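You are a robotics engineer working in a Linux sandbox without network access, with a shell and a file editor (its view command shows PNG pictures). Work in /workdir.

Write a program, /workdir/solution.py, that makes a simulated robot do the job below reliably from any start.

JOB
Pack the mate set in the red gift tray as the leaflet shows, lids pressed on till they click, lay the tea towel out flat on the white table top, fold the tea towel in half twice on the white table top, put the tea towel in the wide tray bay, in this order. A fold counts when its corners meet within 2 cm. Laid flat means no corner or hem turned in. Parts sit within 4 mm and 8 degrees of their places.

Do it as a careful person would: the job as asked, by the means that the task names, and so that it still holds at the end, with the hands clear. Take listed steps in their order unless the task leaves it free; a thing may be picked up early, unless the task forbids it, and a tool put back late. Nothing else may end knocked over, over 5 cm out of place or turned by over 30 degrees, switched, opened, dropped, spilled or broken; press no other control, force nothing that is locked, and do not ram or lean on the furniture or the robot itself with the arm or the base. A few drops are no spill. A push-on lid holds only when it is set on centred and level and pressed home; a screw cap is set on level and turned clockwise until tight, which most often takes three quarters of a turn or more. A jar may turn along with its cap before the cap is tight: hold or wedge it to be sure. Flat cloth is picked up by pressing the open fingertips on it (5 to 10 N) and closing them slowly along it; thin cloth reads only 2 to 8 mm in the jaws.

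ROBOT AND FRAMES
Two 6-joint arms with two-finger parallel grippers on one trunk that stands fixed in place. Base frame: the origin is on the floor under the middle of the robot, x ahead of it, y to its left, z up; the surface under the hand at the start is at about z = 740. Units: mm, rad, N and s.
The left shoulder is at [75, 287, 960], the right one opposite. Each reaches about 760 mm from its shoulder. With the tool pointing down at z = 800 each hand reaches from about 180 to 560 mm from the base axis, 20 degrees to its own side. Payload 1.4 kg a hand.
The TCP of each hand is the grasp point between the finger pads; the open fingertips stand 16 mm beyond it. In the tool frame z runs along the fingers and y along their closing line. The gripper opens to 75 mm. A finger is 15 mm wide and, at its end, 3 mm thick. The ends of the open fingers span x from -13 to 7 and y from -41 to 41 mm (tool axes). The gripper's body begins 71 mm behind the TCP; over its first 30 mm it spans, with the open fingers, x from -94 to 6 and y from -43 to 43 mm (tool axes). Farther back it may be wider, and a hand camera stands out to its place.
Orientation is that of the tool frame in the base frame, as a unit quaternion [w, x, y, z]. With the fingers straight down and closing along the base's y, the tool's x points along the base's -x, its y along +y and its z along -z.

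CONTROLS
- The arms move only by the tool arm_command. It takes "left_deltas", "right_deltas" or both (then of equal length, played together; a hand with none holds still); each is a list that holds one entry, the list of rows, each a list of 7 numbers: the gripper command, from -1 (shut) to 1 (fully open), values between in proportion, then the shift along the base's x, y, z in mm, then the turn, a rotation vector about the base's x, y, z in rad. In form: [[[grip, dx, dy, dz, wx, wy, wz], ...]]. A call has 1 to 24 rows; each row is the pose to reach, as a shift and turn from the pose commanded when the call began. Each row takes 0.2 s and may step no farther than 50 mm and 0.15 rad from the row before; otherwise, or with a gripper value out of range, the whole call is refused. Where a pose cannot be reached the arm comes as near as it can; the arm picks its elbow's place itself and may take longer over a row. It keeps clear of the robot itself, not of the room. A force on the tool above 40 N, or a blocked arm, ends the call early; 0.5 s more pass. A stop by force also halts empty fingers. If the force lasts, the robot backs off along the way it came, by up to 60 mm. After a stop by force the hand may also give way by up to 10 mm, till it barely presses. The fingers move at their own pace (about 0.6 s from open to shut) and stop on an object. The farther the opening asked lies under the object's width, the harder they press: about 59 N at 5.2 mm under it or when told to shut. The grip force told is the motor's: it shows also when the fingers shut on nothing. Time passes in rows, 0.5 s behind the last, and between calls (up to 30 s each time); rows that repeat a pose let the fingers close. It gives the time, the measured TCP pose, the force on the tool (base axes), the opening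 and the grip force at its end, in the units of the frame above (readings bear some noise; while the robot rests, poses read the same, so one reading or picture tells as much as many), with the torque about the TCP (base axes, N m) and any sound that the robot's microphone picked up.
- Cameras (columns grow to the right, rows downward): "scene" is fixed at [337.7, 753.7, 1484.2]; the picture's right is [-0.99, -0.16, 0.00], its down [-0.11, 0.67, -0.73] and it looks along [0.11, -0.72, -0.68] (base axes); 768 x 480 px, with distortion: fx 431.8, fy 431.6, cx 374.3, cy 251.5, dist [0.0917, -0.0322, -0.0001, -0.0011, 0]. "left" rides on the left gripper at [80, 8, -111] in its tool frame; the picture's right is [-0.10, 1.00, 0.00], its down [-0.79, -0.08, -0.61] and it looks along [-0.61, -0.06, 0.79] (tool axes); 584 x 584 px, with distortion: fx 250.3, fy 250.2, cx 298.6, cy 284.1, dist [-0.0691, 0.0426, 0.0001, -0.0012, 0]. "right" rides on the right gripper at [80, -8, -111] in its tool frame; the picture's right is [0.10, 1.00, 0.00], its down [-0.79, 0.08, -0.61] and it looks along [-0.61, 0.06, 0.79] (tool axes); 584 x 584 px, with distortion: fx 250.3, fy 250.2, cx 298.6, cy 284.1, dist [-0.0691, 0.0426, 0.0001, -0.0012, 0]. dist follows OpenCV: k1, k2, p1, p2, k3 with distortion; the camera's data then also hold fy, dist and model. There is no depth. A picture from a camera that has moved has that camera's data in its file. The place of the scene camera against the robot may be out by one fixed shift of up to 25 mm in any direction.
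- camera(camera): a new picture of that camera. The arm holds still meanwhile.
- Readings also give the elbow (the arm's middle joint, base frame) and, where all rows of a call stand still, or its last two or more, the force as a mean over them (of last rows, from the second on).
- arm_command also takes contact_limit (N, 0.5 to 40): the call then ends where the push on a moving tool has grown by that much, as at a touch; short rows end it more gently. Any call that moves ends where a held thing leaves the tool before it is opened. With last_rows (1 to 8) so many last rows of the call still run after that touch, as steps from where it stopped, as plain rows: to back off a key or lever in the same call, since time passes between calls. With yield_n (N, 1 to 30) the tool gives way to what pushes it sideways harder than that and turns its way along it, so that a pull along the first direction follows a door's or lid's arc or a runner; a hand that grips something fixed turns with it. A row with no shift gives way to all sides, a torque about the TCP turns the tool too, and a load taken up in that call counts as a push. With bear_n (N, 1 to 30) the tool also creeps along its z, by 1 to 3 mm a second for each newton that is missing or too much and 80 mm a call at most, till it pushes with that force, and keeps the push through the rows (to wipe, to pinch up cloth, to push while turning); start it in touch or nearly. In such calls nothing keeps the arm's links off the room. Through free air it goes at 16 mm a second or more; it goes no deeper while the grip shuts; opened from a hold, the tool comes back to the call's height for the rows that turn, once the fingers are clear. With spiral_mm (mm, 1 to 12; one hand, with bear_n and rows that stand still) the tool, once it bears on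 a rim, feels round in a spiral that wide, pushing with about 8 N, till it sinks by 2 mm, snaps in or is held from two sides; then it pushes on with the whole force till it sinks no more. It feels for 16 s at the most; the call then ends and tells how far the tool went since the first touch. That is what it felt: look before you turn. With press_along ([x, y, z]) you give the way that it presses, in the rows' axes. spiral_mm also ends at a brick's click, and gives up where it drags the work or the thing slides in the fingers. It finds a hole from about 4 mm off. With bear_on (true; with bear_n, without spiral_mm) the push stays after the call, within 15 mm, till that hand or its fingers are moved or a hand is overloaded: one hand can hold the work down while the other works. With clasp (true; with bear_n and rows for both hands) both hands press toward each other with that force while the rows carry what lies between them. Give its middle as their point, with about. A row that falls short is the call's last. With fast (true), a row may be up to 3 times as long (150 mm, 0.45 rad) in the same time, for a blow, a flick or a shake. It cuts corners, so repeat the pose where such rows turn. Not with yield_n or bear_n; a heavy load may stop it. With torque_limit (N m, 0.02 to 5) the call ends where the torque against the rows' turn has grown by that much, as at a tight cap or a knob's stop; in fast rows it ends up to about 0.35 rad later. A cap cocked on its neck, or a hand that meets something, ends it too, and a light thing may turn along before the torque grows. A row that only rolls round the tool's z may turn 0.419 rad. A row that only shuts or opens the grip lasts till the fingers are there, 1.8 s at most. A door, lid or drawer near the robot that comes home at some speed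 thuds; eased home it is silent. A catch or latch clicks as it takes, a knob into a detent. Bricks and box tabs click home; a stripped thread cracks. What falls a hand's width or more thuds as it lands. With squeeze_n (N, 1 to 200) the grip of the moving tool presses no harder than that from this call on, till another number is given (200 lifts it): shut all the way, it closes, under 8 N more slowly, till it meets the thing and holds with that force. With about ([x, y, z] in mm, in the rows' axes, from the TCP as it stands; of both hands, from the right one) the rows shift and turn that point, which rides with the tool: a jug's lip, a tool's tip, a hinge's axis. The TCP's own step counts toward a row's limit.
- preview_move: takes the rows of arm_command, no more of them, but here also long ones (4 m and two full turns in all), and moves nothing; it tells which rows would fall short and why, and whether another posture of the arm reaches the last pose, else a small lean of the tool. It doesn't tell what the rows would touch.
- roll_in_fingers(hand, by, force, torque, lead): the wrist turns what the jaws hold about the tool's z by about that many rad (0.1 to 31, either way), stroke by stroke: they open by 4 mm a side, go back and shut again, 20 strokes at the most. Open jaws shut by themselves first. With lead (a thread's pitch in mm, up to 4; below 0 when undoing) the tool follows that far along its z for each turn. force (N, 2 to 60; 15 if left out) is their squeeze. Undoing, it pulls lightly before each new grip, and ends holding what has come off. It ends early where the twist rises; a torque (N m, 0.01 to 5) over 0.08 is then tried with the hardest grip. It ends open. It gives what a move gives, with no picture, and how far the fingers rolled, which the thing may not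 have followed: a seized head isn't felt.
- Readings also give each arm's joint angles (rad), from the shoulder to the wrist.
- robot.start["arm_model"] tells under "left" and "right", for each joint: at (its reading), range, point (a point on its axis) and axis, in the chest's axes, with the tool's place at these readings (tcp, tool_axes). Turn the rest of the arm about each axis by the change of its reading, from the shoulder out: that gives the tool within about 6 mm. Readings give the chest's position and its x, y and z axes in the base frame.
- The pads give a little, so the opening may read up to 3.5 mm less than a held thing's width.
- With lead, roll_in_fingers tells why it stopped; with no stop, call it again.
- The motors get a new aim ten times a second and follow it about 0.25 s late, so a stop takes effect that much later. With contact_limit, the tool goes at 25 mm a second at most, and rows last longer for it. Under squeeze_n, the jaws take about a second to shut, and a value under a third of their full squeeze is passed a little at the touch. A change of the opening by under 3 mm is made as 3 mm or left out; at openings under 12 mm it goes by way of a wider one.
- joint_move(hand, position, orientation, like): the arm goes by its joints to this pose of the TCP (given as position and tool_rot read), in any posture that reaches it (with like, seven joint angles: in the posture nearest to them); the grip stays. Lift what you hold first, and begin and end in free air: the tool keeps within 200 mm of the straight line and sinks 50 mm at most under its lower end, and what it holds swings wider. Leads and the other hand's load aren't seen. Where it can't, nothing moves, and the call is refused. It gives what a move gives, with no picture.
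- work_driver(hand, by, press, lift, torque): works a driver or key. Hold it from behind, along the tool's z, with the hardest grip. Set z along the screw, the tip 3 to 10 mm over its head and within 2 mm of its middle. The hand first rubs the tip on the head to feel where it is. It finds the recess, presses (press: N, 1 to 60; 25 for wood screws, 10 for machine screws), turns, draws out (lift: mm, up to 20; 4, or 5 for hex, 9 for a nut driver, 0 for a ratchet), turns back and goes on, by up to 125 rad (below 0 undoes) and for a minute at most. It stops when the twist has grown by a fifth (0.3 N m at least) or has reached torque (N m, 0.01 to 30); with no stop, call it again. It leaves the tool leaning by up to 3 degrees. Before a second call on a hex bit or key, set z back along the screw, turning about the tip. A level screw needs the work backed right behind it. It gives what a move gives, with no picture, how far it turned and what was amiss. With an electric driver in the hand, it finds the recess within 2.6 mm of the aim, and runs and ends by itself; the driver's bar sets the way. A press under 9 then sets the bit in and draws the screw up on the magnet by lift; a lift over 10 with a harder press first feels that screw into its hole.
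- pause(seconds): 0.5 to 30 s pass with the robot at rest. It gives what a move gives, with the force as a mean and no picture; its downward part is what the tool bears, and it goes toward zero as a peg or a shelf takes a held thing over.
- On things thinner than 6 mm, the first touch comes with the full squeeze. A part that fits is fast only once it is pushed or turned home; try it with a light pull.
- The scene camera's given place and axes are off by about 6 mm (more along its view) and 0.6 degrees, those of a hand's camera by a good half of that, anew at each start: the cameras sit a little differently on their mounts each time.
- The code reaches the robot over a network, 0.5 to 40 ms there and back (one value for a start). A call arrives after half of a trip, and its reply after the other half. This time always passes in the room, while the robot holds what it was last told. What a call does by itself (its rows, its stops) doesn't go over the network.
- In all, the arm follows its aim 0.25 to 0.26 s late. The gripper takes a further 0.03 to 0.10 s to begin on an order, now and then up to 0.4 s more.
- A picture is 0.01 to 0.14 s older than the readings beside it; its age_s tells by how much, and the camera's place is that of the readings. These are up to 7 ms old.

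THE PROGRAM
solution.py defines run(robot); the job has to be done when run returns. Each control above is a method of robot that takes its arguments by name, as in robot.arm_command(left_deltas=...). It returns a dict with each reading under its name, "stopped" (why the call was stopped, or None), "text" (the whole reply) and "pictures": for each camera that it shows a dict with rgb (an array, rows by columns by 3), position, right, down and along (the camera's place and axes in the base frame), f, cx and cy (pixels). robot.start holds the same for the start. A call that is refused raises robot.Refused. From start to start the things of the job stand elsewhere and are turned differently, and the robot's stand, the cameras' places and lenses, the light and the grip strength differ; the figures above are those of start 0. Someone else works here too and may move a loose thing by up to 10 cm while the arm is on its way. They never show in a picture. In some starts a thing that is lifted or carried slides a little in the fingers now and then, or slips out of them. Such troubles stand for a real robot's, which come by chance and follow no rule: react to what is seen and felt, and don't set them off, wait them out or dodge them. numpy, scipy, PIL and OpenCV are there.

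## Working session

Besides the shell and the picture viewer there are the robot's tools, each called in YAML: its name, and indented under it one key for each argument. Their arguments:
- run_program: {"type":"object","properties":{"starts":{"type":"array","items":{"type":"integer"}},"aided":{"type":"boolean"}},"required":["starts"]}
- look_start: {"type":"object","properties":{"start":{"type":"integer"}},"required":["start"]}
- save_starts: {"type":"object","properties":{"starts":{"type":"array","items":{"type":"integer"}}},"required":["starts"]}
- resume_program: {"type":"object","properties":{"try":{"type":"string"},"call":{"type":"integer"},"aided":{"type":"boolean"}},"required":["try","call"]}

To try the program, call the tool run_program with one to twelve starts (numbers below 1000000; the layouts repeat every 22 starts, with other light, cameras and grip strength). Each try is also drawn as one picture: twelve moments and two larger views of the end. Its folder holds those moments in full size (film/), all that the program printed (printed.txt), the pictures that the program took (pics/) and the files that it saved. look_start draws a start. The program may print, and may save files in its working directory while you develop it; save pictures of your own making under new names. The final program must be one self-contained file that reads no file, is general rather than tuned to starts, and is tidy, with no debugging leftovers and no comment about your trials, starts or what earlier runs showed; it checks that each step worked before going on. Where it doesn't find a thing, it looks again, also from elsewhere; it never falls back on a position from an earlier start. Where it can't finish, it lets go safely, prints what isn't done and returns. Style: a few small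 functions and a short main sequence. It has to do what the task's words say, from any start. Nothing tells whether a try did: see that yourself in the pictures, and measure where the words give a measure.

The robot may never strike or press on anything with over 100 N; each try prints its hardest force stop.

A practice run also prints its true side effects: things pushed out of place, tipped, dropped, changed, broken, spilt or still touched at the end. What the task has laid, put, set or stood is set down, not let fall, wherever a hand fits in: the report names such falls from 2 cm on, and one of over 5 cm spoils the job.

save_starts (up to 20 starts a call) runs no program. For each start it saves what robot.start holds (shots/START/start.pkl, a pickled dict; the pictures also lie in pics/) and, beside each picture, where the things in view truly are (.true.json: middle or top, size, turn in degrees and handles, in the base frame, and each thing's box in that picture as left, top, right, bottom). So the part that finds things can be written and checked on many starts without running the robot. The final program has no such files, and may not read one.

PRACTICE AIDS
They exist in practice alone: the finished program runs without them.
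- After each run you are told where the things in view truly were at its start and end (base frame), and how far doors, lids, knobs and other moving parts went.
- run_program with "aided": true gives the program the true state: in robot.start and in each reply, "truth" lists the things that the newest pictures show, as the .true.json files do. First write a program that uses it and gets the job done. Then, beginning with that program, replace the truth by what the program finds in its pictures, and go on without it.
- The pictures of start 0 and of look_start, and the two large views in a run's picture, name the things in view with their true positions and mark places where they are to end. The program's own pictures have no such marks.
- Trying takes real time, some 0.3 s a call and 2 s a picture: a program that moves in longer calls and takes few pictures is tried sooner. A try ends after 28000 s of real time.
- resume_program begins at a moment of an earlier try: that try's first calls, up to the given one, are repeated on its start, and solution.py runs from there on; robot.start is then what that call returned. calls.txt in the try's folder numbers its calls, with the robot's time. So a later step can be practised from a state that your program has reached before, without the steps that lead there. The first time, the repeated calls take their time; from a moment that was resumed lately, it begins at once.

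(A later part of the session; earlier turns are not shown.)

View /workdir/v/a.png

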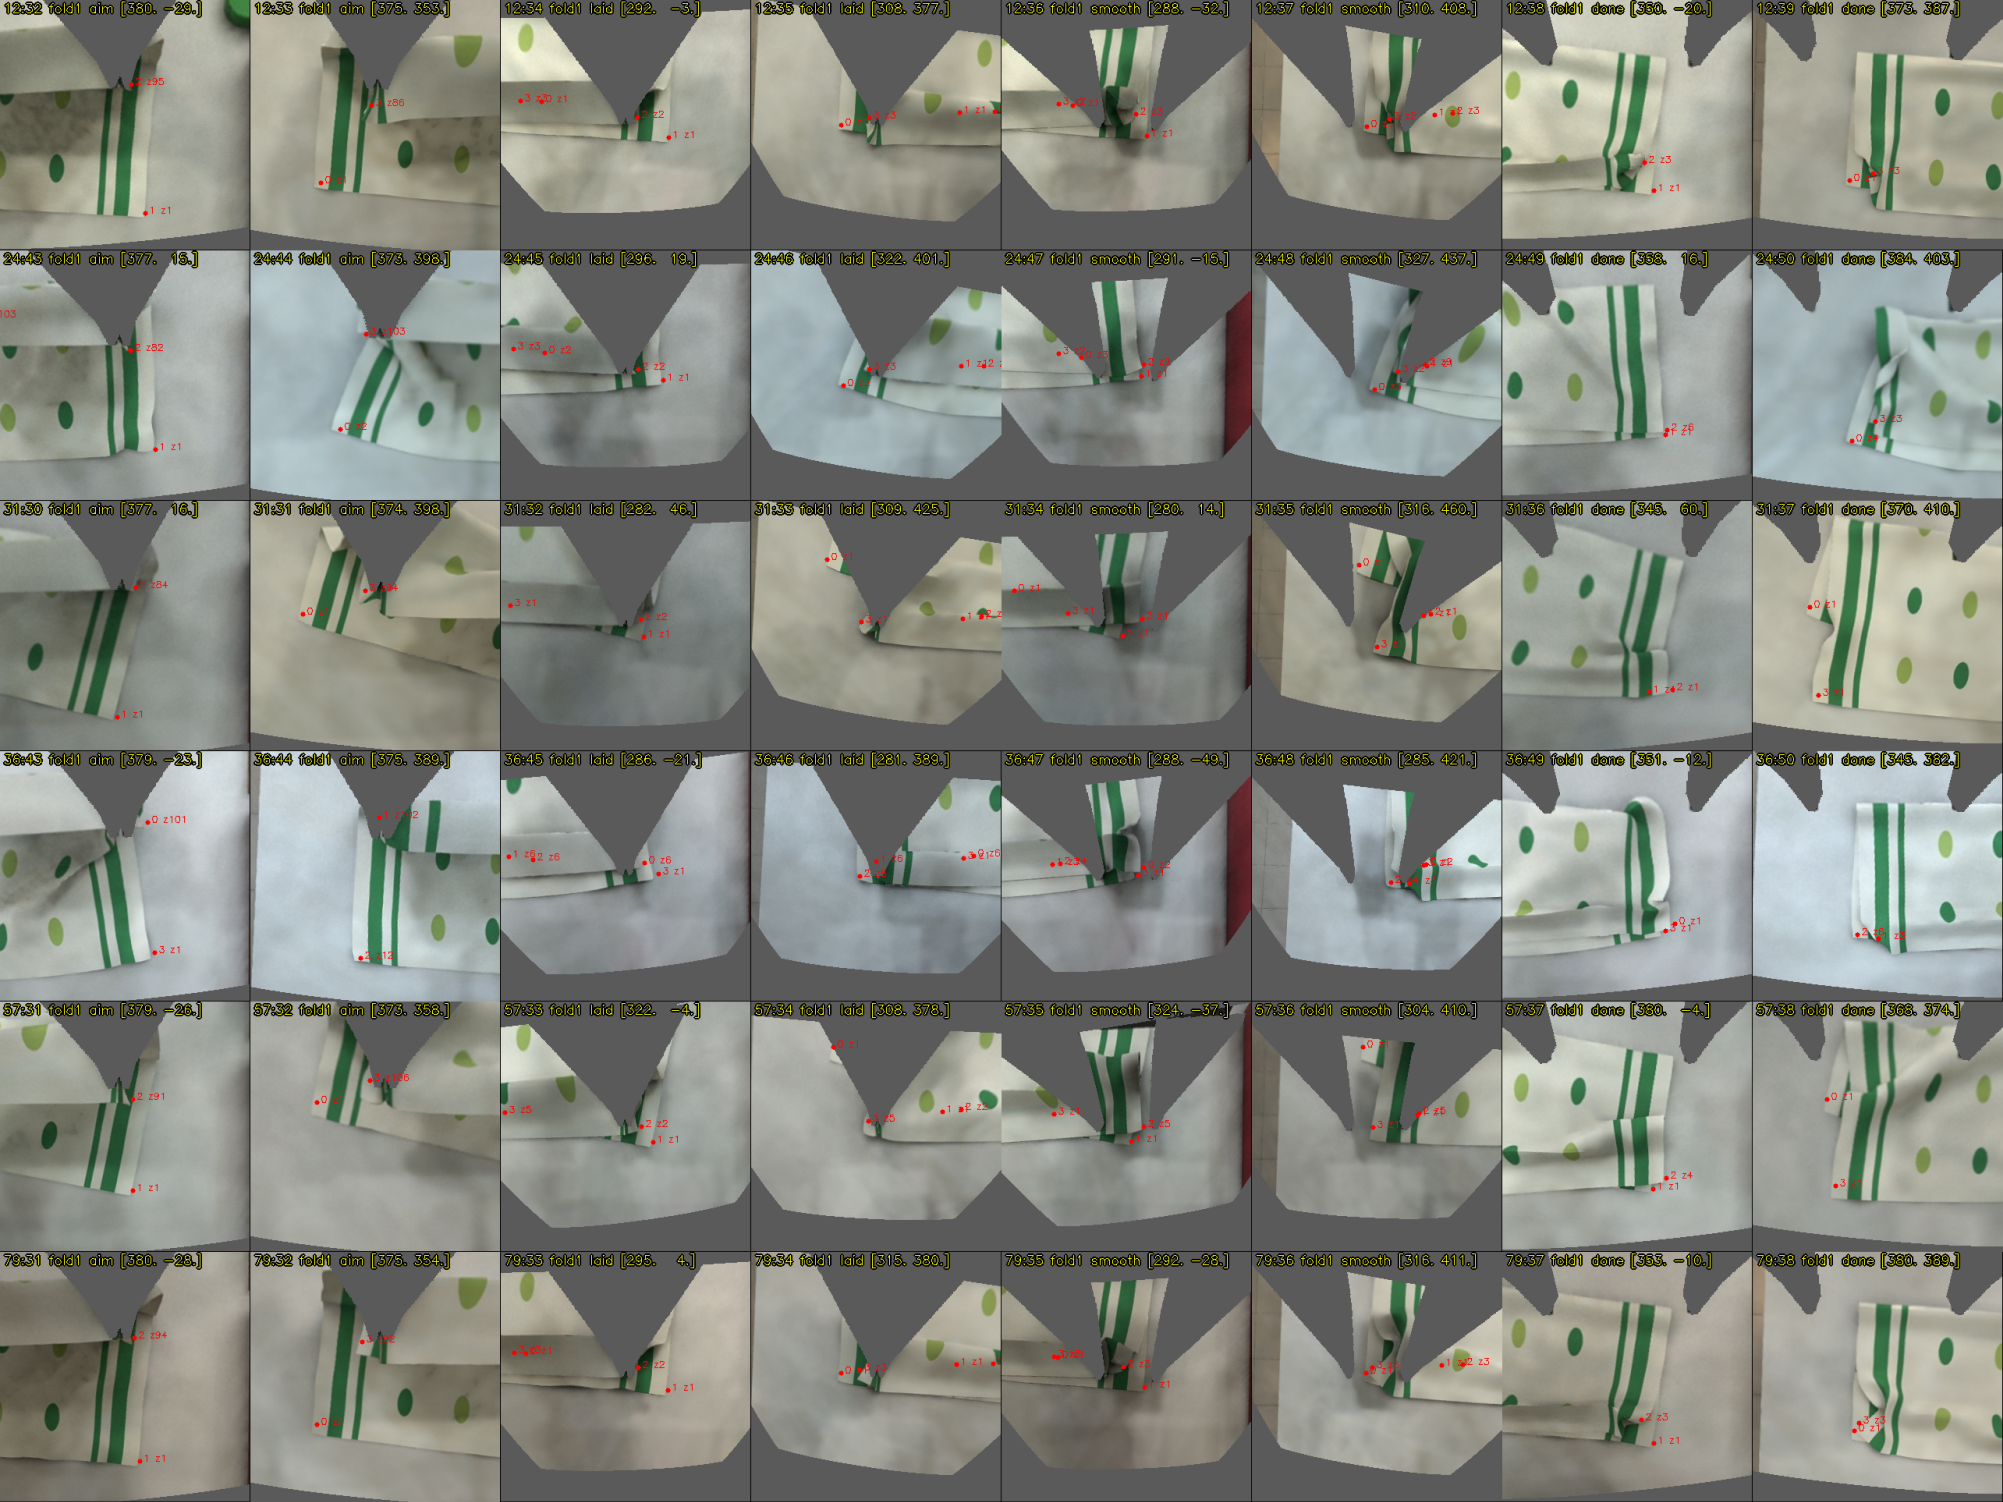

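```bash
cd /workdir; ls; wc -l src/*.py; cat src/core.py
```

```text
build.py
dev
pics
runs
shots
solution.py
src
start0
v
   288 src/core.py
    56 src/debug.py
    29 src/exp.py
   124 src/fold.py
    74 src/fold_v2.py
   145 src/fold_v3.py
   153 src/fold_v4.py
   152 src/fold_v5.py
   386 src/hands.py
   210 src/hands_old.py
   309 src/hands_v2.py
   380 src/hands_v3.py
   378 src/hands_v4.py
   370 src/hands_v5.py
   318 src/pack.py
   130 src/parts.py
    16 src/state.py
   113 src/towel.py
    89 src/towel_v2.py
   127 src/tray.py
   138 src/vision.py
    52 src/x1.py
    67 src/x10.py
    45 src/x11.py
    24 src/x12.py
    39 src/x13.py
    23 src/x14.py
    28 src/x15.py
     6 src/x16.py
     8 src/x17.py
     6 src/x18.py
     4 src/x19.py
    70 src/x2.py
     4 src/x20.py
     8 src/x21.py
    18 src/x3.py
    14 src/x4.py
    67 src/x5.py
    65 src/x6.py
    43 src/x7.py
    46 src/x8.py
    29 src/x9.py
  4651 total
"""Packs the mate set in the gift tray, then spreads, folds and packs the tea towel."""
from itertools import product

import cv2
import numpy as np
from scipy.cluster.hierarchy import fclusterdata
from scipy.interpolate import CubicSpline
from scipy.ndimage import map_coordinates
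from scipy.optimize import least_squares
from scipy.spatial.distance import cdist, pdist
from scipy.spatial.transform import Rotation

TABLE = 740.0
UP = np.array([0.0, 0.0, 1.0])
DOWN = np.diag([-1.0, 1.0, -1.0])


class Trouble(Exception):
    """A step could not be done."""


# ---------------------------------------------------------------- geometry

def turn(rotvec):
    return cv2.Rodrigues(np.asarray(rotvec, float))[0]


def turn_vector(matrix):
    return Rotation.from_matrix(matrix).as_rotvec()


def about(axis, angle):
    return turn(np.eye(3)[axis] * angle)


def unit(v):
    v = np.asarray(v, float)
    return v / (np.linalg.norm(v, axis=-1, keepdims=True) + 1e-9)


def length(v):
    return np.linalg.norm(v, axis=-1)


def at(point, z):
    return np.array([point[0], point[1], z], float)


def heading(v):
    return np.degrees(np.arctan2(v[1], v[0]))


def toward(degrees):
    return np.array([np.cos(np.radians(degrees)), np.sin(np.radians(degrees)), 0.0])


def wrap(degrees, period=360):
    return (degrees + period / 2) % period - period / 2


def placed(pose, points):
    """Points of a thing's own frame, for the thing at this pose. A pose is a point and a frame."""
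    return pose[0] + np.asarray(points, float) @ pose[1].T


def joined(first, second):
    return placed(first, second[0]), first[1] @ second[1]


def undone(pose):
    return -pose[0] @ pose[1], pose[1].T


def camera_pose(picture):
    left, _, right = np.linalg.svd(np.transpose([picture["right"], picture["down"], picture["along"]]))
    return np.array(picture["position"], float), left @ right


def facing(yaw, tilt=0.0):
    """Fingers down, camera looking toward `yaw`, fingertips swung forward by `tilt` degrees."""
    return about(2, np.radians(yaw)) @ about(1, -np.radians(tilt)) @ DOWN


# ---------------------------------------------------------------- arms

JOINT_LOW = np.array([-2.4, -1.35, 0.62, -1.45, -1.4, -1.96])
JOINT_HIGH = np.array([2.4, 1.95, 2.75, 1.45, 1.4, 1.96])
STIFFNESS = np.array([50.0, 75, 80, 10, 5, 5]) * 1000  # N mm per rad
LEANS = sorted(product(range(-48, 100, 3), range(-30, 31, 10), range(-90, 91, 15)), key=lambda angles: np.abs(angles) @ [1, 1.4, 2.5])
HAND_BALLS = np.array([(x, side * y, z, radius) for side in (1, -1) for x, y, z, radius in (
    (4, 35, 12, 4), (-4, 35, 12, 4), (2, 37, -3, 4), (-14, 37, -3, 4), (0, 40, -22, 7), (-26, 40, -22, 7),
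    (-4, 46, -42, 10), (-38, 46, -42, 10), (-10, 30, -84, 17), (-45, 30, -84, 17), (-80, 30, -84, 17),
    (-20, 50, -115, 25), (-70, 50, -115, 25), (80, 14, -120, 28), (35, 0, -125, 25), (60, 0, -70, 6), (42, 0, -35, 6))])


def forward(q):
    """Pose of the TCP, from the foot of the arm, at the joint angles q."""
    frame = about(2, q[0])
    point = frame @ [20, 0, 0]
    for angle, link in ((q[1], [0, 0, 264]), (q[2] - np.pi / 2, [245, 0, 60]), (q[3] - np.pi / 2, [0, 0, -74])):
        frame = frame @ about(1, angle)
        point = point + frame @ link
    frame = frame @ about(0, q[4]) @ about(2, -q[5])
    return point + frame @ [-44, 0, -166], frame @ DOWN


def inverse(point, frame):
    """Joint angles for a pose of the TCP; beyond its reach the arm is taken as stretched."""
    wrist = point - frame @ [44, 0, 166]
    swing = np.arctan2(wrist[1], wrist[0])
    local = about(2, -swing) @ frame
    pitch = np.arctan2(local[0, 2], -local[2, 2])
    out = np.hypot(wrist[0], wrist[1]) - 20 - 74 * np.sin(pitch)
    up = wrist[2] + 74 * np.cos(pitch)
    upper, fore = 264, np.hypot(245, 60)
    bend = np.arccos(np.clip((out ** 2 + up ** 2 - upper ** 2 - fore ** 2) / (2 * upper * fore), -1, 1))
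    shoulder = np.arctan2(out, up) - np.arctan2(fore * np.sin(bend), upper + fore * np.cos(bend))
    elbow = bend + np.arctan2(60, 245)
    return np.array([swing, shoulder, elbow, np.pi - pitch - shoulder - elbow,
                     np.arcsin(np.clip(local[1, 2], -1, 1)), np.arctan2(local[1, 0], local[1, 1])])


def friction(q):
    """How far each joint stays behind its command."""
    return np.radians([0.22, max(0.52, 0.0018 * (length(forward(q)[0][:2]) - 40)), 0.48, 0.43, 0.33, 0.33])


def give(q):
    """How far each joint gives way to a push of 1 N from below."""
    return np.array([forward(q + step)[0][2] - forward(q)[0][2] for step in np.eye(6) * 0.001]) * 1000 / STIFFNESS


def off_base(pose):
    """How far the hand stays from the robot's base plate, which overhangs the table."""
    x, y, z = placed(pose, HAND_BALLS[:, :3]).T
    return (length(np.maximum(np.c_[x - 163, np.abs(y) - 475, np.abs(z - 877) - 42], 0)) - HAND_BALLS[:, 3]).min()


class Arm:
    """One arm. Its poses are true ones: the readings, corrected by what its camera has seen."""

    def __init__(self, robot, name):
        self.robot, self.name = robot, name
        self.side = 1 if name == "left" else -1
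        self.foot = np.array([60.0, 300.0 * self.side, 960.0])
        self.errors = np.zeros(12)  # joint offsets, shift of the foot, turn of the camera
        self.lens_shift = np.zeros(3)
        self.white = np.full(3, 190.0)
        self.lag = self.lead = self.strain = np.zeros(6)
        self.read(robot.start)
        self.gap = self.opening
        self.mount = joined(undone(self.pose()), camera_pose(robot.start["pictures"][name]))

    def read(self, reply):
        w, x, y, z = reply[self.name + "_tool_rot"]
        self.q = inverse(reply[self.name + "_position"] - self.foot, Rotation.from_quat([x, y, z, w]).as_matrix())
        self.opening, self.grip = reply[self.name + "_opening"], reply[self.name + "_grasp_force"]
        self.force = np.array(reply[self.name + "_wrist_force"], float)

    def pose(self, q=None, errors=None):
        errors = self.errors if errors is None else errors
        point, frame = forward((self.q if q is None else q) + errors[:6])
        return point + self.foot + errors[6:9], frame

    def eye(self, q=None, errors=None):
        """The true pose of the hand's camera."""
        errors = self.errors if errors is None else errors
        return joined(self.pose(q, errors), (self.mount[0] + self.lens_shift, self.mount[1] @ turn(errors[9:])))

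    @property
    def point(self):
        return self.pose()[0]

    @property
    def frame(self):
        return self.pose()[1]

    def joints(self, point, frame):
        return inverse(point - self.foot - self.errors[6:9], frame) - self.errors[:6]

    def reaches(self, point, frame, margin=0.0):
        q = self.joints(point, frame)
        return bool(np.all(q > JOINT_LOW + margin) and np.all(q < JOINT_HIGH - margin))

    def bearing(self, point):
        return heading(np.asarray(point)[:2] - self.foot[:2])

    def leaned(self, point, frame):
        """The frame, swung outward, sideways or round just far enough for the arm to reach the point."""
        axes = np.radians([toward(self.bearing(point) - 90), toward(self.bearing(point))])
        for least, (*lean, spin) in product((0, -15), LEANS):
            swung = turn(lean @ axes) @ about(2, np.radians(spin)) @ frame
            if self.reaches(point, swung) and off_base((point, swung)) > least:
                return swung
        raise Trouble(f"the {self.name} hand cannot reach {np.round(point)}")

    def commands(self, poses, pushes):
        """Joint angles to command for these true poses and downward pushes, each joint led by its friction."""
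        q, lag, result = self.q + self.strain, self.lag - self.strain, []
        for pose, push in zip(poses, pushes):
            goal = self.joints(*pose)
            self.strain = -push * give(goal) if push else np.zeros(6)
            lag = np.clip(lag + 8 * (goal + self.strain - q), -friction(goal), friction(goal))
            q = goal + self.strain
            result.append(q + lag)
        self.lead = lag
        return result

    def follow(self, reply, command, touching):
        """Takes in a reply and keeps track of how far the command leads each joint."""
        self.read(reply)
        self.lag, band = command - self.q, friction(self.q)
        if reply["stopped"] or not touching:
            self.lag = np.where(np.abs(self.lead) > 0.95 * band, self.lead, np.clip(self.lag, -band, band))
            self.strain = np.zeros(6)


def between(start, end, share):
    """The pose that lies this share of the way from one pose to another."""
    return (start[0] + (end[0] - start[0]) * share,
            turn(turn_vector(end[1] @ start[1].T) * share) @ start[1])


def in_rows(paths, step):
    """Cuts paths of equally many poses into rows that are no longer than `step`."""
    here = {arm: arm.pose() for arm in paths}
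    rows = {arm: [] for arm in paths}
    for index in range(len(next(iter(paths.values())))):
        count = max(max(length(path[index][0] - here[arm][0]) / step,
                        length(turn_vector(path[index][1] @ here[arm][1].T)) / 0.1) for arm, path in paths.items())
        count = max(1, int(np.ceil(count)))
        for arm, path in paths.items():
            for k in range(1, count + 1):
                point, frame = between(here[arm], path[index], k / count)
                rows[arm].append((point, frame if arm.reaches(point, frame, -0.05) else arm.leaned(point, frame)))
            here[arm] = path[index]
    return rows


def play(rows, gaps=None, pushes=None, **options):
    """Sends rows of true poses, optionally with finger gaps and downward pushes, in as many calls as it takes."""
    count = len(next(iter(rows.values())))
    touching, pushes = pushes is not None, np.zeros(count) + (0 if pushes is None else pushes)
    for first in range(0, count, 24):
        deltas, last = {}, {}
        for arm, poses in rows.items():
            origin = previous = forward(arm.q + arm.lag)
            deltas[arm.name + "_deltas"] = [lines := []]
            for k, command in enumerate(arm.commands(poses[first:first + 24], pushes[first:])):
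                pose = forward(command)
                size = max(length(pose[0] - previous[0]) / 49, length(turn_vector(pose[1] @ previous[1].T)) / 0.145)
                previous = pose = between(previous, pose, 1 / max(size / (3 if options.get("fast") else 1), 1))
                arm.gap = gaps[arm][first + k] if gaps and arm in gaps else arm.gap
                lines.append([float(v) for v in (np.clip(arm.gap / 37.5 - 1, -1, 1), *(pose[0] - origin[0]),
                                                 *turn_vector(pose[1] @ origin[1].T))])
            last[arm] = inverse(*previous)
        reply = arm.robot.arm_command(**deltas, **options)
        for arm in rows:
            arm.follow(reply, last[arm], touching)
        note(reply, rows, first, options)  #D
        if reply["stopped"]:
            break
    return reply


def travel(paths, step=35.0, within=8.0, **options):
    """Moves one or both hands along their paths, and makes up for a miss at the end."""
    for _ in range(4):
        reply = play({arm: rows + rows[-1:] for arm, rows in in_rows(paths, step).items()}, **options)
        paths = {arm: path[-1:] for arm, path in paths.items()}
        if reply["stopped"] or all(length(arm.point - path[0][0]) < within for arm, path in paths.items()):
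            break
    return reply


def move(arm, point, frame=None, **options):
    return travel({arm: [(np.asarray(point, float), arm.frame if frame is None else frame)]}, **options)


def fingers(gaps, rows=3, **options):
    """Takes the fingers of one or both hands to these gaps while the hands hold still."""
    return play({arm: [arm.pose()] * (rows + 1) for arm in gaps},
                {arm: [*np.linspace(arm.gap, gap, rows + 1)[1:], gap] for arm, gap in gaps.items()}, **options)


def ease(*arms):
    """Takes the push off hands that press on something."""
    return play({arm: [arm.pose()] * 4 for arm in arms}, pushes=0)
```

```bash
cd /workdir; cat src/hands.py
```

```text
# ---------------------------------------------------------------- handling cloth

def tip_at(point, frame):
    """The hand's pose with its fingertips at this point."""
    return point - frame @ [7 * np.clip(-12 * frame[2, 0], -1, 1), 0, 16], frame


def tips(arm):
    return 2 * arm.point - tip_at(arm.point, arm.frame)[0]


def yaw_of(frame):
    return wrap(heading(frame[:, 1]) - 90)


def pinch_pose(arm, point, yaw, leeway=10):
    """The point, or else the nearest that can be reached, with a steep frame near this yaw that has level fingertips."""
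    best = np.clip((point[0] - 480) / 4, 0, 16) * np.cos(np.radians(yaw))
    options = sorted(product(range(-leeway, leeway + 1, 10), range(-36, 61, 4)), key=lambda pair: abs(pair[0]) + abs(pair[1] - best))
    for shift in range(0, 80, 8):
        spot = np.maximum(point + shift * unit(at([390, point[1]], point[2]) - point), [205, -1000, 0])
        for swing, tilt in options:
            poses = [tip_at(at(spot, TABLE + z), facing(yaw + swing, tilt)) for z in (0, 60)]
            if all(arm.reaches(*pose, 0.04) and off_base(pose) > 0 for pose in poses):
                return spot, poses[0][1]
    raise Trouble(f"the {arm.name} hand cannot reach the towel")


def sweep(paths, frames, step=30.0, within=12.0):
    """Takes the fingertips along these points; the hands lean away from the given frames only as reach demands."""
    def pose(arm, point):
        return tip_at(point, arm.leaned(tip_at(point, frames[arm])[0], frames[arm]))

    return travel({arm: [pose(arm, np.maximum(point, [195, -1000, 0])) for point in points] for arm, points in paths.items()}, step, within)


def towel_view(bench, arm, pose):
    """A picture from this pose of the open hand, without the packed half of the tray."""
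    arm.gap = 75
    move(arm, pose[0], arm.leaned(*pose), step=45, within=25)
    view = View(arm)
    view.hide(placed(bench.tray, [(x, y, z) for x in (-150, 150) for y in (-212, -40) for z in (0, 100)]))
    hide_board(view)  #D
    return view


def look_down(bench, arm, point, frame, height=165):
    """A close picture of a place on the table, from a hand that stands much as it will when it grips there."""
    return towel_view(bench, arm, (at(point, CLOTH) - frame @ [35, 0, height], frame))


def hover(spots, heights):
    return {arm: [tip_at(at(point, TABLE + z), frame) for z in heights] for arm, (point, frame) in spots.items()}


def close_on(spots, push=7, inward=None):
    """Closes the fingertips along the cloth that they press on, and lifts a little. The inward finger, if told, stays."""
    def rows(way):
        return {arm: [tip_at(at(point + (inward[arm] * shut / 2 if inward else 0), floor[arm] + z), frame) for shut, z in way]
                for arm, (point, frame) in spots.items()}

    floor, start = {arm: tips(arm)[2] for arm in spots}, max(arm.gap for arm in spots)
    if V.get('film'): TAG[0], was = 'T pressed', TAG[0]; [View(arm) for arm in spots]; TAG[0] = was  #D
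    say('floor', [round(float(z - TABLE), 1) for z in floor.values()])  #D
    for _ in range(8):
        gap = min(max(arm.opening for arm in spots) - 4, start)
        gaps = np.r_[np.linspace(gap, 0, 3 + int(gap / 5)), 0, 0, 0, 0]
        if not play(rows([(start - gap, 0) for gap in gaps]), {arm: np.where(gaps > 12, gaps, 0) for arm in spots}, push)["stopped"]:
            break
    play(rows([(start, z) for z in (0, 0, 6, 12, 12)]), pushes=[3, 0, 0, 0, 0])
    say('held', [(arm.opening, arm.grip) for arm in spots])  #D
    return has_cloth(*spots)


def pinch(spots, gap, push=7, above=80, inward=None):
    """Comes down on these spots, each a point and a frame, with the fingers this far open, and pinches the cloth."""
    for arm in spots:
        arm.gap = gap
    travel(hover(spots, [above, 25]), 40, 4)
    play(hover(spots, [16, 8, 3, 2, 2, 2]), pushes=[0, 0, 0, 2, 4, 5])
    return close_on(spots, push, inward)


def pinch_corners(corners, gap=42):
    """Pinches corners. The fingers come from within and open there, so that they first lay over what stands up."""
    def rows(way):
        return {arm: [tip_at(at(point + corners[arm][1] @ [x, y, 0], TABLE + z), frame) for x, y, z in way]
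                for arm, (point, frame) in spots.items()}

    spots = {arm: pinch_pose(arm, placed(pose, CORNER_GRIP), heading(-pose[1][:, 0] * arm.side) - 90, 90) for arm, pose in corners.items()}
    for arm in spots:
        arm.gap = 13
        say('take_end', arm.name, True, spots[arm][0], 0, round(yaw_of(spots[arm][1])), gap)  #D
    travel(rows([(22, 55, 75), (22, 52, 20)]), 40, 5)
    way = [(21, 38, 16), (20, 24, 14), (18, 10, 13), (16, 0, 12), (11, 0, 12), (5, 0, 12), *[(0, 0, z) for z in (12, 12, 7, 3, 2, 2, 2)]]
    gaps = [13] * 4 + [22, 32] + [gap] * 7
    play(rows(way), {arm: gaps for arm in spots}, [0] * 10 + [2, 4, 5])
    return close_on(spots)


def has_cloth(*arms):
    return all(arm.gap < 9 and 0.7 < arm.opening < 22 and arm.grip > 1.5 for arm in arms)


def raise_hands(arms):
    """Draws the hands up from the table, round the robot's base plate."""
    sweep({arm: [np.maximum(tips(arm) + z * UP, [x, -1000, 0]) for x, z in ((215, 35), (262, 70), (280, 130))] for arm in arms},
          {arm: arm.frame for arm in arms}, 25, 40)


def release(arms, gap=50):
    """Opens the fingers just over the table and draws them up out of the cloth."""
    frames = {arm: facing(yaw_of(arm.frame)) for arm in arms}
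    if any(tips(arm)[2] > TABLE + 45 for arm in arms):
        sweep({arm: [at(tips(arm), TABLE + 20)] for arm in arms}, frames)
    fingers({arm: max(gap, arm.gap) for arm in arms})
    raise_hands(arms)


def park(arm):
    move(arm, np.array([330, 500 * arm.side, 990.0]), facing(15 * arm.side, 5), step=45, within=50)


def overview(bench):
    """The open corners, those with a turned hem, and the green points of the towel, from four pictures of the left hand."""
    park(bench.right)
    seen, green = [], []
    for x, y in ((280, 400), (390, 400), (370, 110), (270, 90)):
        view = towel_view(bench, bench.left, (np.array([x, bench.right_edge + y, 1020]), facing(0, 6)))
        seen += [(length(pose[0] - view.eye[0]), pose, hem_shows(view, pose)) for pose in corners_in(view)]
        green.append(green_points(view))
    corners, turned = [], []
    for _, pose, is_open in sorted(seen, key=lambda entry: entry[0]):
        if not corner_near(corners + turned, pose[0], 30):
            (corners if is_open else turned).append(pose)
    say('corners', [c[0][:2].round() for c in corners])  #D
    say('turned', [c[0][:2].round() for c in turned])  #D
    return corners, turned, np.vstack(green)


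# ---------------------------------------------------------------- laying the towel out

CORNER_GRIP = np.array([29.0, 12.0, 0.0])
NEAR_EDGE = 208.0


def flat_corners(corners):
    """Near right, near left, far right and far left corner, if the towel lies flat in front of the robot; else None."""
    for first in corners:
        places = placed(first, [[0, 0, 0], [TOWEL[0], 0, 0], [0, TOWEL[1], 0], [*TOWEL, 0]])
        four = [corner_near(corners, place, 70) for place in places]
        if first[1][1, 0] > 0.95 and first[1][0, 1] > 0 and all(four):
            misses = pdist([pose[0][:2] for pose in four]) - pdist(places)
            say('flat misses', misses)  #D
            if np.abs(misses).max() < 20:
                return four
    return None


def extremes(points):
    return points[list(np.unravel_index(cdist(points, points).argmax(), (len(points),) * 2))]


def take_corner(bench, arm, end, outward):
    """Pinches the corner, or else the end of the stripe, at one end of a long edge. Returns the yaw for holding it, or None."""
    for attempt in range(3):
        view = look_down(bench, arm, end - 25 * outward, pinch_pose(arm, end - 15 * outward, 0, 90)[1], 140)
        corner = corner_near(corners_in(view), end, 60)
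        if not corner or corner[1][:, 0] @ outward > -0.2 or not hem_shows(view, corner):
            break
        if pinch_corners({arm: joined(corner, (np.array([2, 5, 0]) * attempt, np.eye(3)))}, 44 + 5 * attempt):
            return wrap(yaw_of(arm.frame) - heading(-corner[1][:, 0] * arm.side) + 90)
        release([arm])
    return take_stripe(bench, arm, end, unit(outward * [2.5, 1, 0]), 0, reach=90)


def find_stripe_end(bench, arm, near, outward, yaw, reach):
    """The end of a stripe, at its height as two pictures tell it, and the direction along it; or None."""
    rays, heights = [], CLOTH + np.arange(0, 50, 2.0)[:, None]
    for _ in range(4):
        view = look_down(bench, arm, near + 15 * outward + 60 * len(rays) * np.cross(outward, UP), facing(yaw), 140)
        if not (found := stripe_end(view, near, outward, reach)):
            return None
        if length((found[0] - near)[:2]) < 40:
            rays.append(view.ground(view.project(found[0]), heights))
        near = found[0]
        if len(rays) == 2:
            near = rays[0][length(rays[0] - rays[1]).argmin()]
            break
    say('stripe_end', near, found[1], len(rays))  #D
    return near, found[1]


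def take_stripe(bench, arm, near, outward, yaw, inset=13, gap=42, push=7, reach=200):
    """Pinches the hem at the end of a stripe. Returns the yaw for holding it, or None."""
    for attempt in range(4):
        if found := find_stripe_end(bench, arm, near, outward, yaw, reach):
            near, inward = found
            aligned = heading(inward * (-1 if outward[0] > 0.5 else 1))
            point = near + (inset + 6 * attempt - 0.3 * (near[2] - CLOTH)) * inward + 4 * (gap < 45) * toward(aligned - 90 * arm.side)
            spot = pinch_pose(arm, at(np.maximum(point, [0, bench.tray_edge + 40, 0]), CLOTH), aligned, 90)
            say('take_end', arm.name, False, spot[0], 0, round(yaw_of(spot[1])), gap)  #D
            if pinch({arm: spot}, gap, push, above=110):
                return float(np.clip(wrap(yaw_of(arm.frame) - aligned), -60, 60))
            release([arm])
    return None


def trailing_end(bench, arm, point, outward):
    """The green point that lies farthest out in a direction, as seen from above a place; or None."""
    TAG[0] = 'T drag'  #D
    green = green_points(look_down(bench, arm, point, facing(0), 220))
    TAG[0] = 'T end'  #D
    green = green[green[:, 1] > bench.tray_edge + 10]
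    return green[(green @ outward).argmax()] if len(green) else None


def take_heap(bench, green):
    """Draws a heap open by the end of its top stripe and takes the two corners that this lays bare. Returns the yaws for holding it."""
    left, right = bench.left, bench.right
    near, y = min(extremes(green), key=lambda end: end[0]), bench.right_edge + 45
    frames = {left: facing(0), right: facing(10, 10)}
    if take_stripe(bench, right, green.mean(0) + [20, -80, 0], toward(-80), 70, 30, 48, 10) is None:
        return {right: None}
    start = tips(right)
    sweep({right: [start + [0, -20, 25], at(start + [10, -70, 0], TABLE + 150), [380, near[1] - 190, TABLE + 230],
                   [390, near[1] - 270, TABLE + 150], [390, near[1] - 320, TABLE + 70]]}, frames)
    end = trailing_end(bench, left, near + [30, -60, 0], toward(135))
    if end is None or end[1] < max(tips(right)[1] + 230, bench.tray_edge + 60):
        park(left)
        sweep({right: [at(tips(right), TABLE + 260), [340, y + 230, TABLE + 260], [320, y + 90, TABLE + 100], [300, y, TABLE + 20]]}, frames)
        release([right])
        park(right)
        end = trailing_end(bench, left, [290, y + 150, 0], toward(135))
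    if end is None or take_stripe(bench, left, end, toward(190), 0) is None:
        return {right: None}
    raise_hands([left, right])
    if has_cloth(right):
        sweep({right: [[380, y, TABLE + 150], [355, y, TABLE + 60], [345, y, TABLE + 20]],
               left: [[370, y + 330, TABLE + 170], *[[345, y + 350, TABLE + 170]] * 2]}, frames)
        release([right])
    sweep({left: [[335, y + 440, TABLE + 120]]}, frames)
    end = trailing_end(bench, right, [330, y + 50, 0], toward(205))
    return {left: 0, right: None if end is None else take_stripe(bench, right, end, toward(185), 0)}


def edge_ends(green, corners, how):
    """The right and the left end of the near or the far edge, each with its outward direction."""
    outwards = [toward(side * (45 if how == "far" else 135)) for side in (-1, 1)]
    points = np.vstack([green, *(corner[0] for corner in corners)])
    return [(points[(points @ outward).argmax()], outward) for outward in outwards]


def take_edge(bench, ends):
    """Takes the towel by the two ends of an edge. Returns the yaws for holding it."""
    left, right = bench.left, bench.right
    if (yaw := take_corner(bench, right, *ends[0])) is None:
        return {right: None}
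    make_room(right, ends[1][0])
    return {right: yaw, left: take_corner(bench, left, *ends[1])}


def make_room(right, target):
    """Swings the right hand, with its corner, round the place that the left hand is going to."""
    offset = at(tips(right) - target, 0)
    if offset[1] > -250:
        side = np.sign(offset[0])
        goal = target + [side * min(abs(offset[0]), np.sqrt(max(length(offset) ** 2 - 290 ** 2, 0))), -290, 0]
        raise_hands([right])
        sweep({right: [at([np.clip(goal[0], 290, 480), goal[1]], TABLE + 90)]}, {right: right.frame})


def stretch(bench, frames, start):
    """Lifts the towel and draws the hands apart until it is taut. Returns the y of each hand, or None after a slip."""
    left, right = bench.left, bench.right
    span = length(tips(left) - tips(right))
    raise_hands(frames)
    for wanted in np.arange(max(span - 25, 270), 580, 20):
        sweep({right: [[400, start, 960]], left: [[400, start + wanted, 960]]}, frames, within=40)
        span = tips(left)[1] - tips(right)[1]
        say('stretch', round(wanted), round(span))  #D
        if not has_cloth(left, right):
            return None
        if 9 < wanted - span < 40:
            break
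    return {right: start, left: start + span - 6}


def draw(sides, frames, way, step=25):
    """Takes both hands side by side along a way of (x, height over the table)."""
    sweep({arm: [[x, y, TABLE + z] for x, z in way] for arm, y in sides.items()}, frames, step)


def smooth_out(outward, start=12, end=56):
    """Opens the fingers along the cloth, each hand in its direction: the inner finger stays and the outer one draws the cloth flat."""
    spots = {arm: (tips(arm) - arm.gap / 2 * outward[arm] * (arm.gap > 9), arm.frame) for arm in outward}
    play(hover({arm: (tips(arm), arm.frame) for arm in outward}, (5, 2, 2, 2)), pushes=[0, 1, 2, 2])
    gaps = np.linspace(start, end, 6)
    play({arm: [tip_at(at(point + outward[arm] * gap / 2, tips(arm)[2]), frame) for gap in gaps] for arm, (point, frame) in spots.items()},
         {arm: gaps for arm in outward}, 2)
    ease(*outward)
    return spots


def stroke(spots, outward, start):
    """Comes down with the inner finger on a spot and the fingers this far open, and smooths the cloth outward from there."""
    for arm in spots:
        arm.gap = max(arm.gap, 13)
    travel({arm: [tip_at(at(tips(arm), max(tips(arm)[2], TABLE + 38)), arm.frame)] for arm in spots}, 20, 20)
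    for arm in spots:
        arm.gap = start
    travel(hover({arm: (point + outward[arm] * start / 2, frame) for arm, (point, frame) in spots.items()}, (38, 38, 30)), 25, 3)
    smooth_out(outward, start, 66)


def sideways(arms):
    return {arm: unit(at(arm.frame[:, 1], 0)) * arm.side for arm in arms}

def taut_way(size, drag):
    """The way that lays a hanging cloth down taut: distances still to go, and heights. Its free edge slides by `drag`."""
    return [(size * left + drag * share, max(size * height, 10)) for left, share, height in (
        (1, 1, 1.06), (0.9, 1, 0.99), (0.73, 0.8, 0.9), (0.37, 0.5, 0.6), (0.135, 0.25, 0.3), (0.04, 0.1, 0.13), (0, 0, 0))]


def swing_down(sides, frames, way):
    """Lets the towel hang over the first point of a way and takes it down the rest so quickly that its hem trails as it lands."""
    draw(sides, frames, [(380, 375), (way[0][0], 375), *[way[0]] * 4], 20)
    scene('hang')  #D
    poses = {arm: [tip_at(np.array([x, y, TABLE + z]), frames[arm]) for x, z in way[1:]] for arm, y in sides.items()}
    play({arm: [tip_at(np.array([x, sides[arm], TABLE + z]), arm.leaned(*pose)) for (x, z), pose in zip(way[1:], poses[arm])]
          for arm in sides}, fast=True)


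LANDING = (326, 350), (232, 318), (218, 215), (180, 170), (128, 143), (86, 105), (55, 85), (35, 58), (20, 40), (5, 21), (0, 10)


def lay_out(bench, yaws, how):
    """Lets the towel hang from both hands and lays it down, drawing its near edge near or its far edge far."""
    frames = {arm: facing(yaw, 16 * (how == "far") * np.cos(np.radians(yaw))) for arm, yaw in yaws.items()}
    if sides := stretch(bench, frames, bench.right_edge + 45):
        way = [(545 - distance if how == "far" else 218 + distance, height) for distance, height in LANDING]
        swing_down(sides, frames, way[:-2])
        draw(sides, {arm: pinch_pose(arm, at([way[-1][0], sides[arm]], CLOTH), yaw)[1] for arm, yaw in yaws.items()}, way[-2:])
        scene('lay ' + how)  #D
        if sides[bench.left] - sides[bench.right] < TOWEL[0] and all(abs(yaw) < 35 for yaw in yaws.values()):
            smooth_out(sideways(frames))
    release(list(frames))


def close_look(bench, arm, corner):
    """A corner's pose as the hand sees it from close by, or None."""
    yaw = heading(-corner[1][:, 0] * arm.side) - 90
    view = look_down(bench, arm, placed(corner, [25, 20, 0]), pinch_pose(arm, placed(corner, CORNER_GRIP), yaw, 90)[1], 130)
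    return corner_near(corners_in(view), corner[0], 40)


def spread(bench):
    """Lifts and lays the towel until it lies flat. Returns its corners."""
    done = []
    for attempt in range(V['lays'] + 1):
        TAG[0] = 'T overview'  #D
        corners, turned, green = overview(bench)
        if len(green) < 30:
            raise Trouble("the towel is not to be seen")
        say('STATE', attempt, corners_truth(), done)  #D
        if four := flat_corners(corners) or V.get('cheat') and true_four(bench, attempt):
            say('FLAT', attempt, bool(flat_corners(corners)))  #D
            return four
        if attempt == V['lays']: break  #D
        park(bench.left)
        TAG[0] = 'T end'  #D

        def promise(how):
            marks = [2 if corner_near(corners, end, 45) else 0 if corner_near(turned, end, 60) else 1 for end, _ in edge_ends(green, corners, how)]
            return min(marks) - 1.2 * (done[-1:] == [how]) - done[-2:].count(how) / 2

        heap = length(np.subtract(*extremes(green))) < 340
        done.append("near" if heap else max(("far", "near"), key=promise))
        yaws = take_heap(bench, green) if heap else take_edge(bench, edge_ends(green, corners, done[-1]))
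        if None in yaws.values():
            release([bench.right, bench.left])
        else:
            lay_out(bench, yaws, done[-1])
    raise Trouble("the towel does not lie flat")
```

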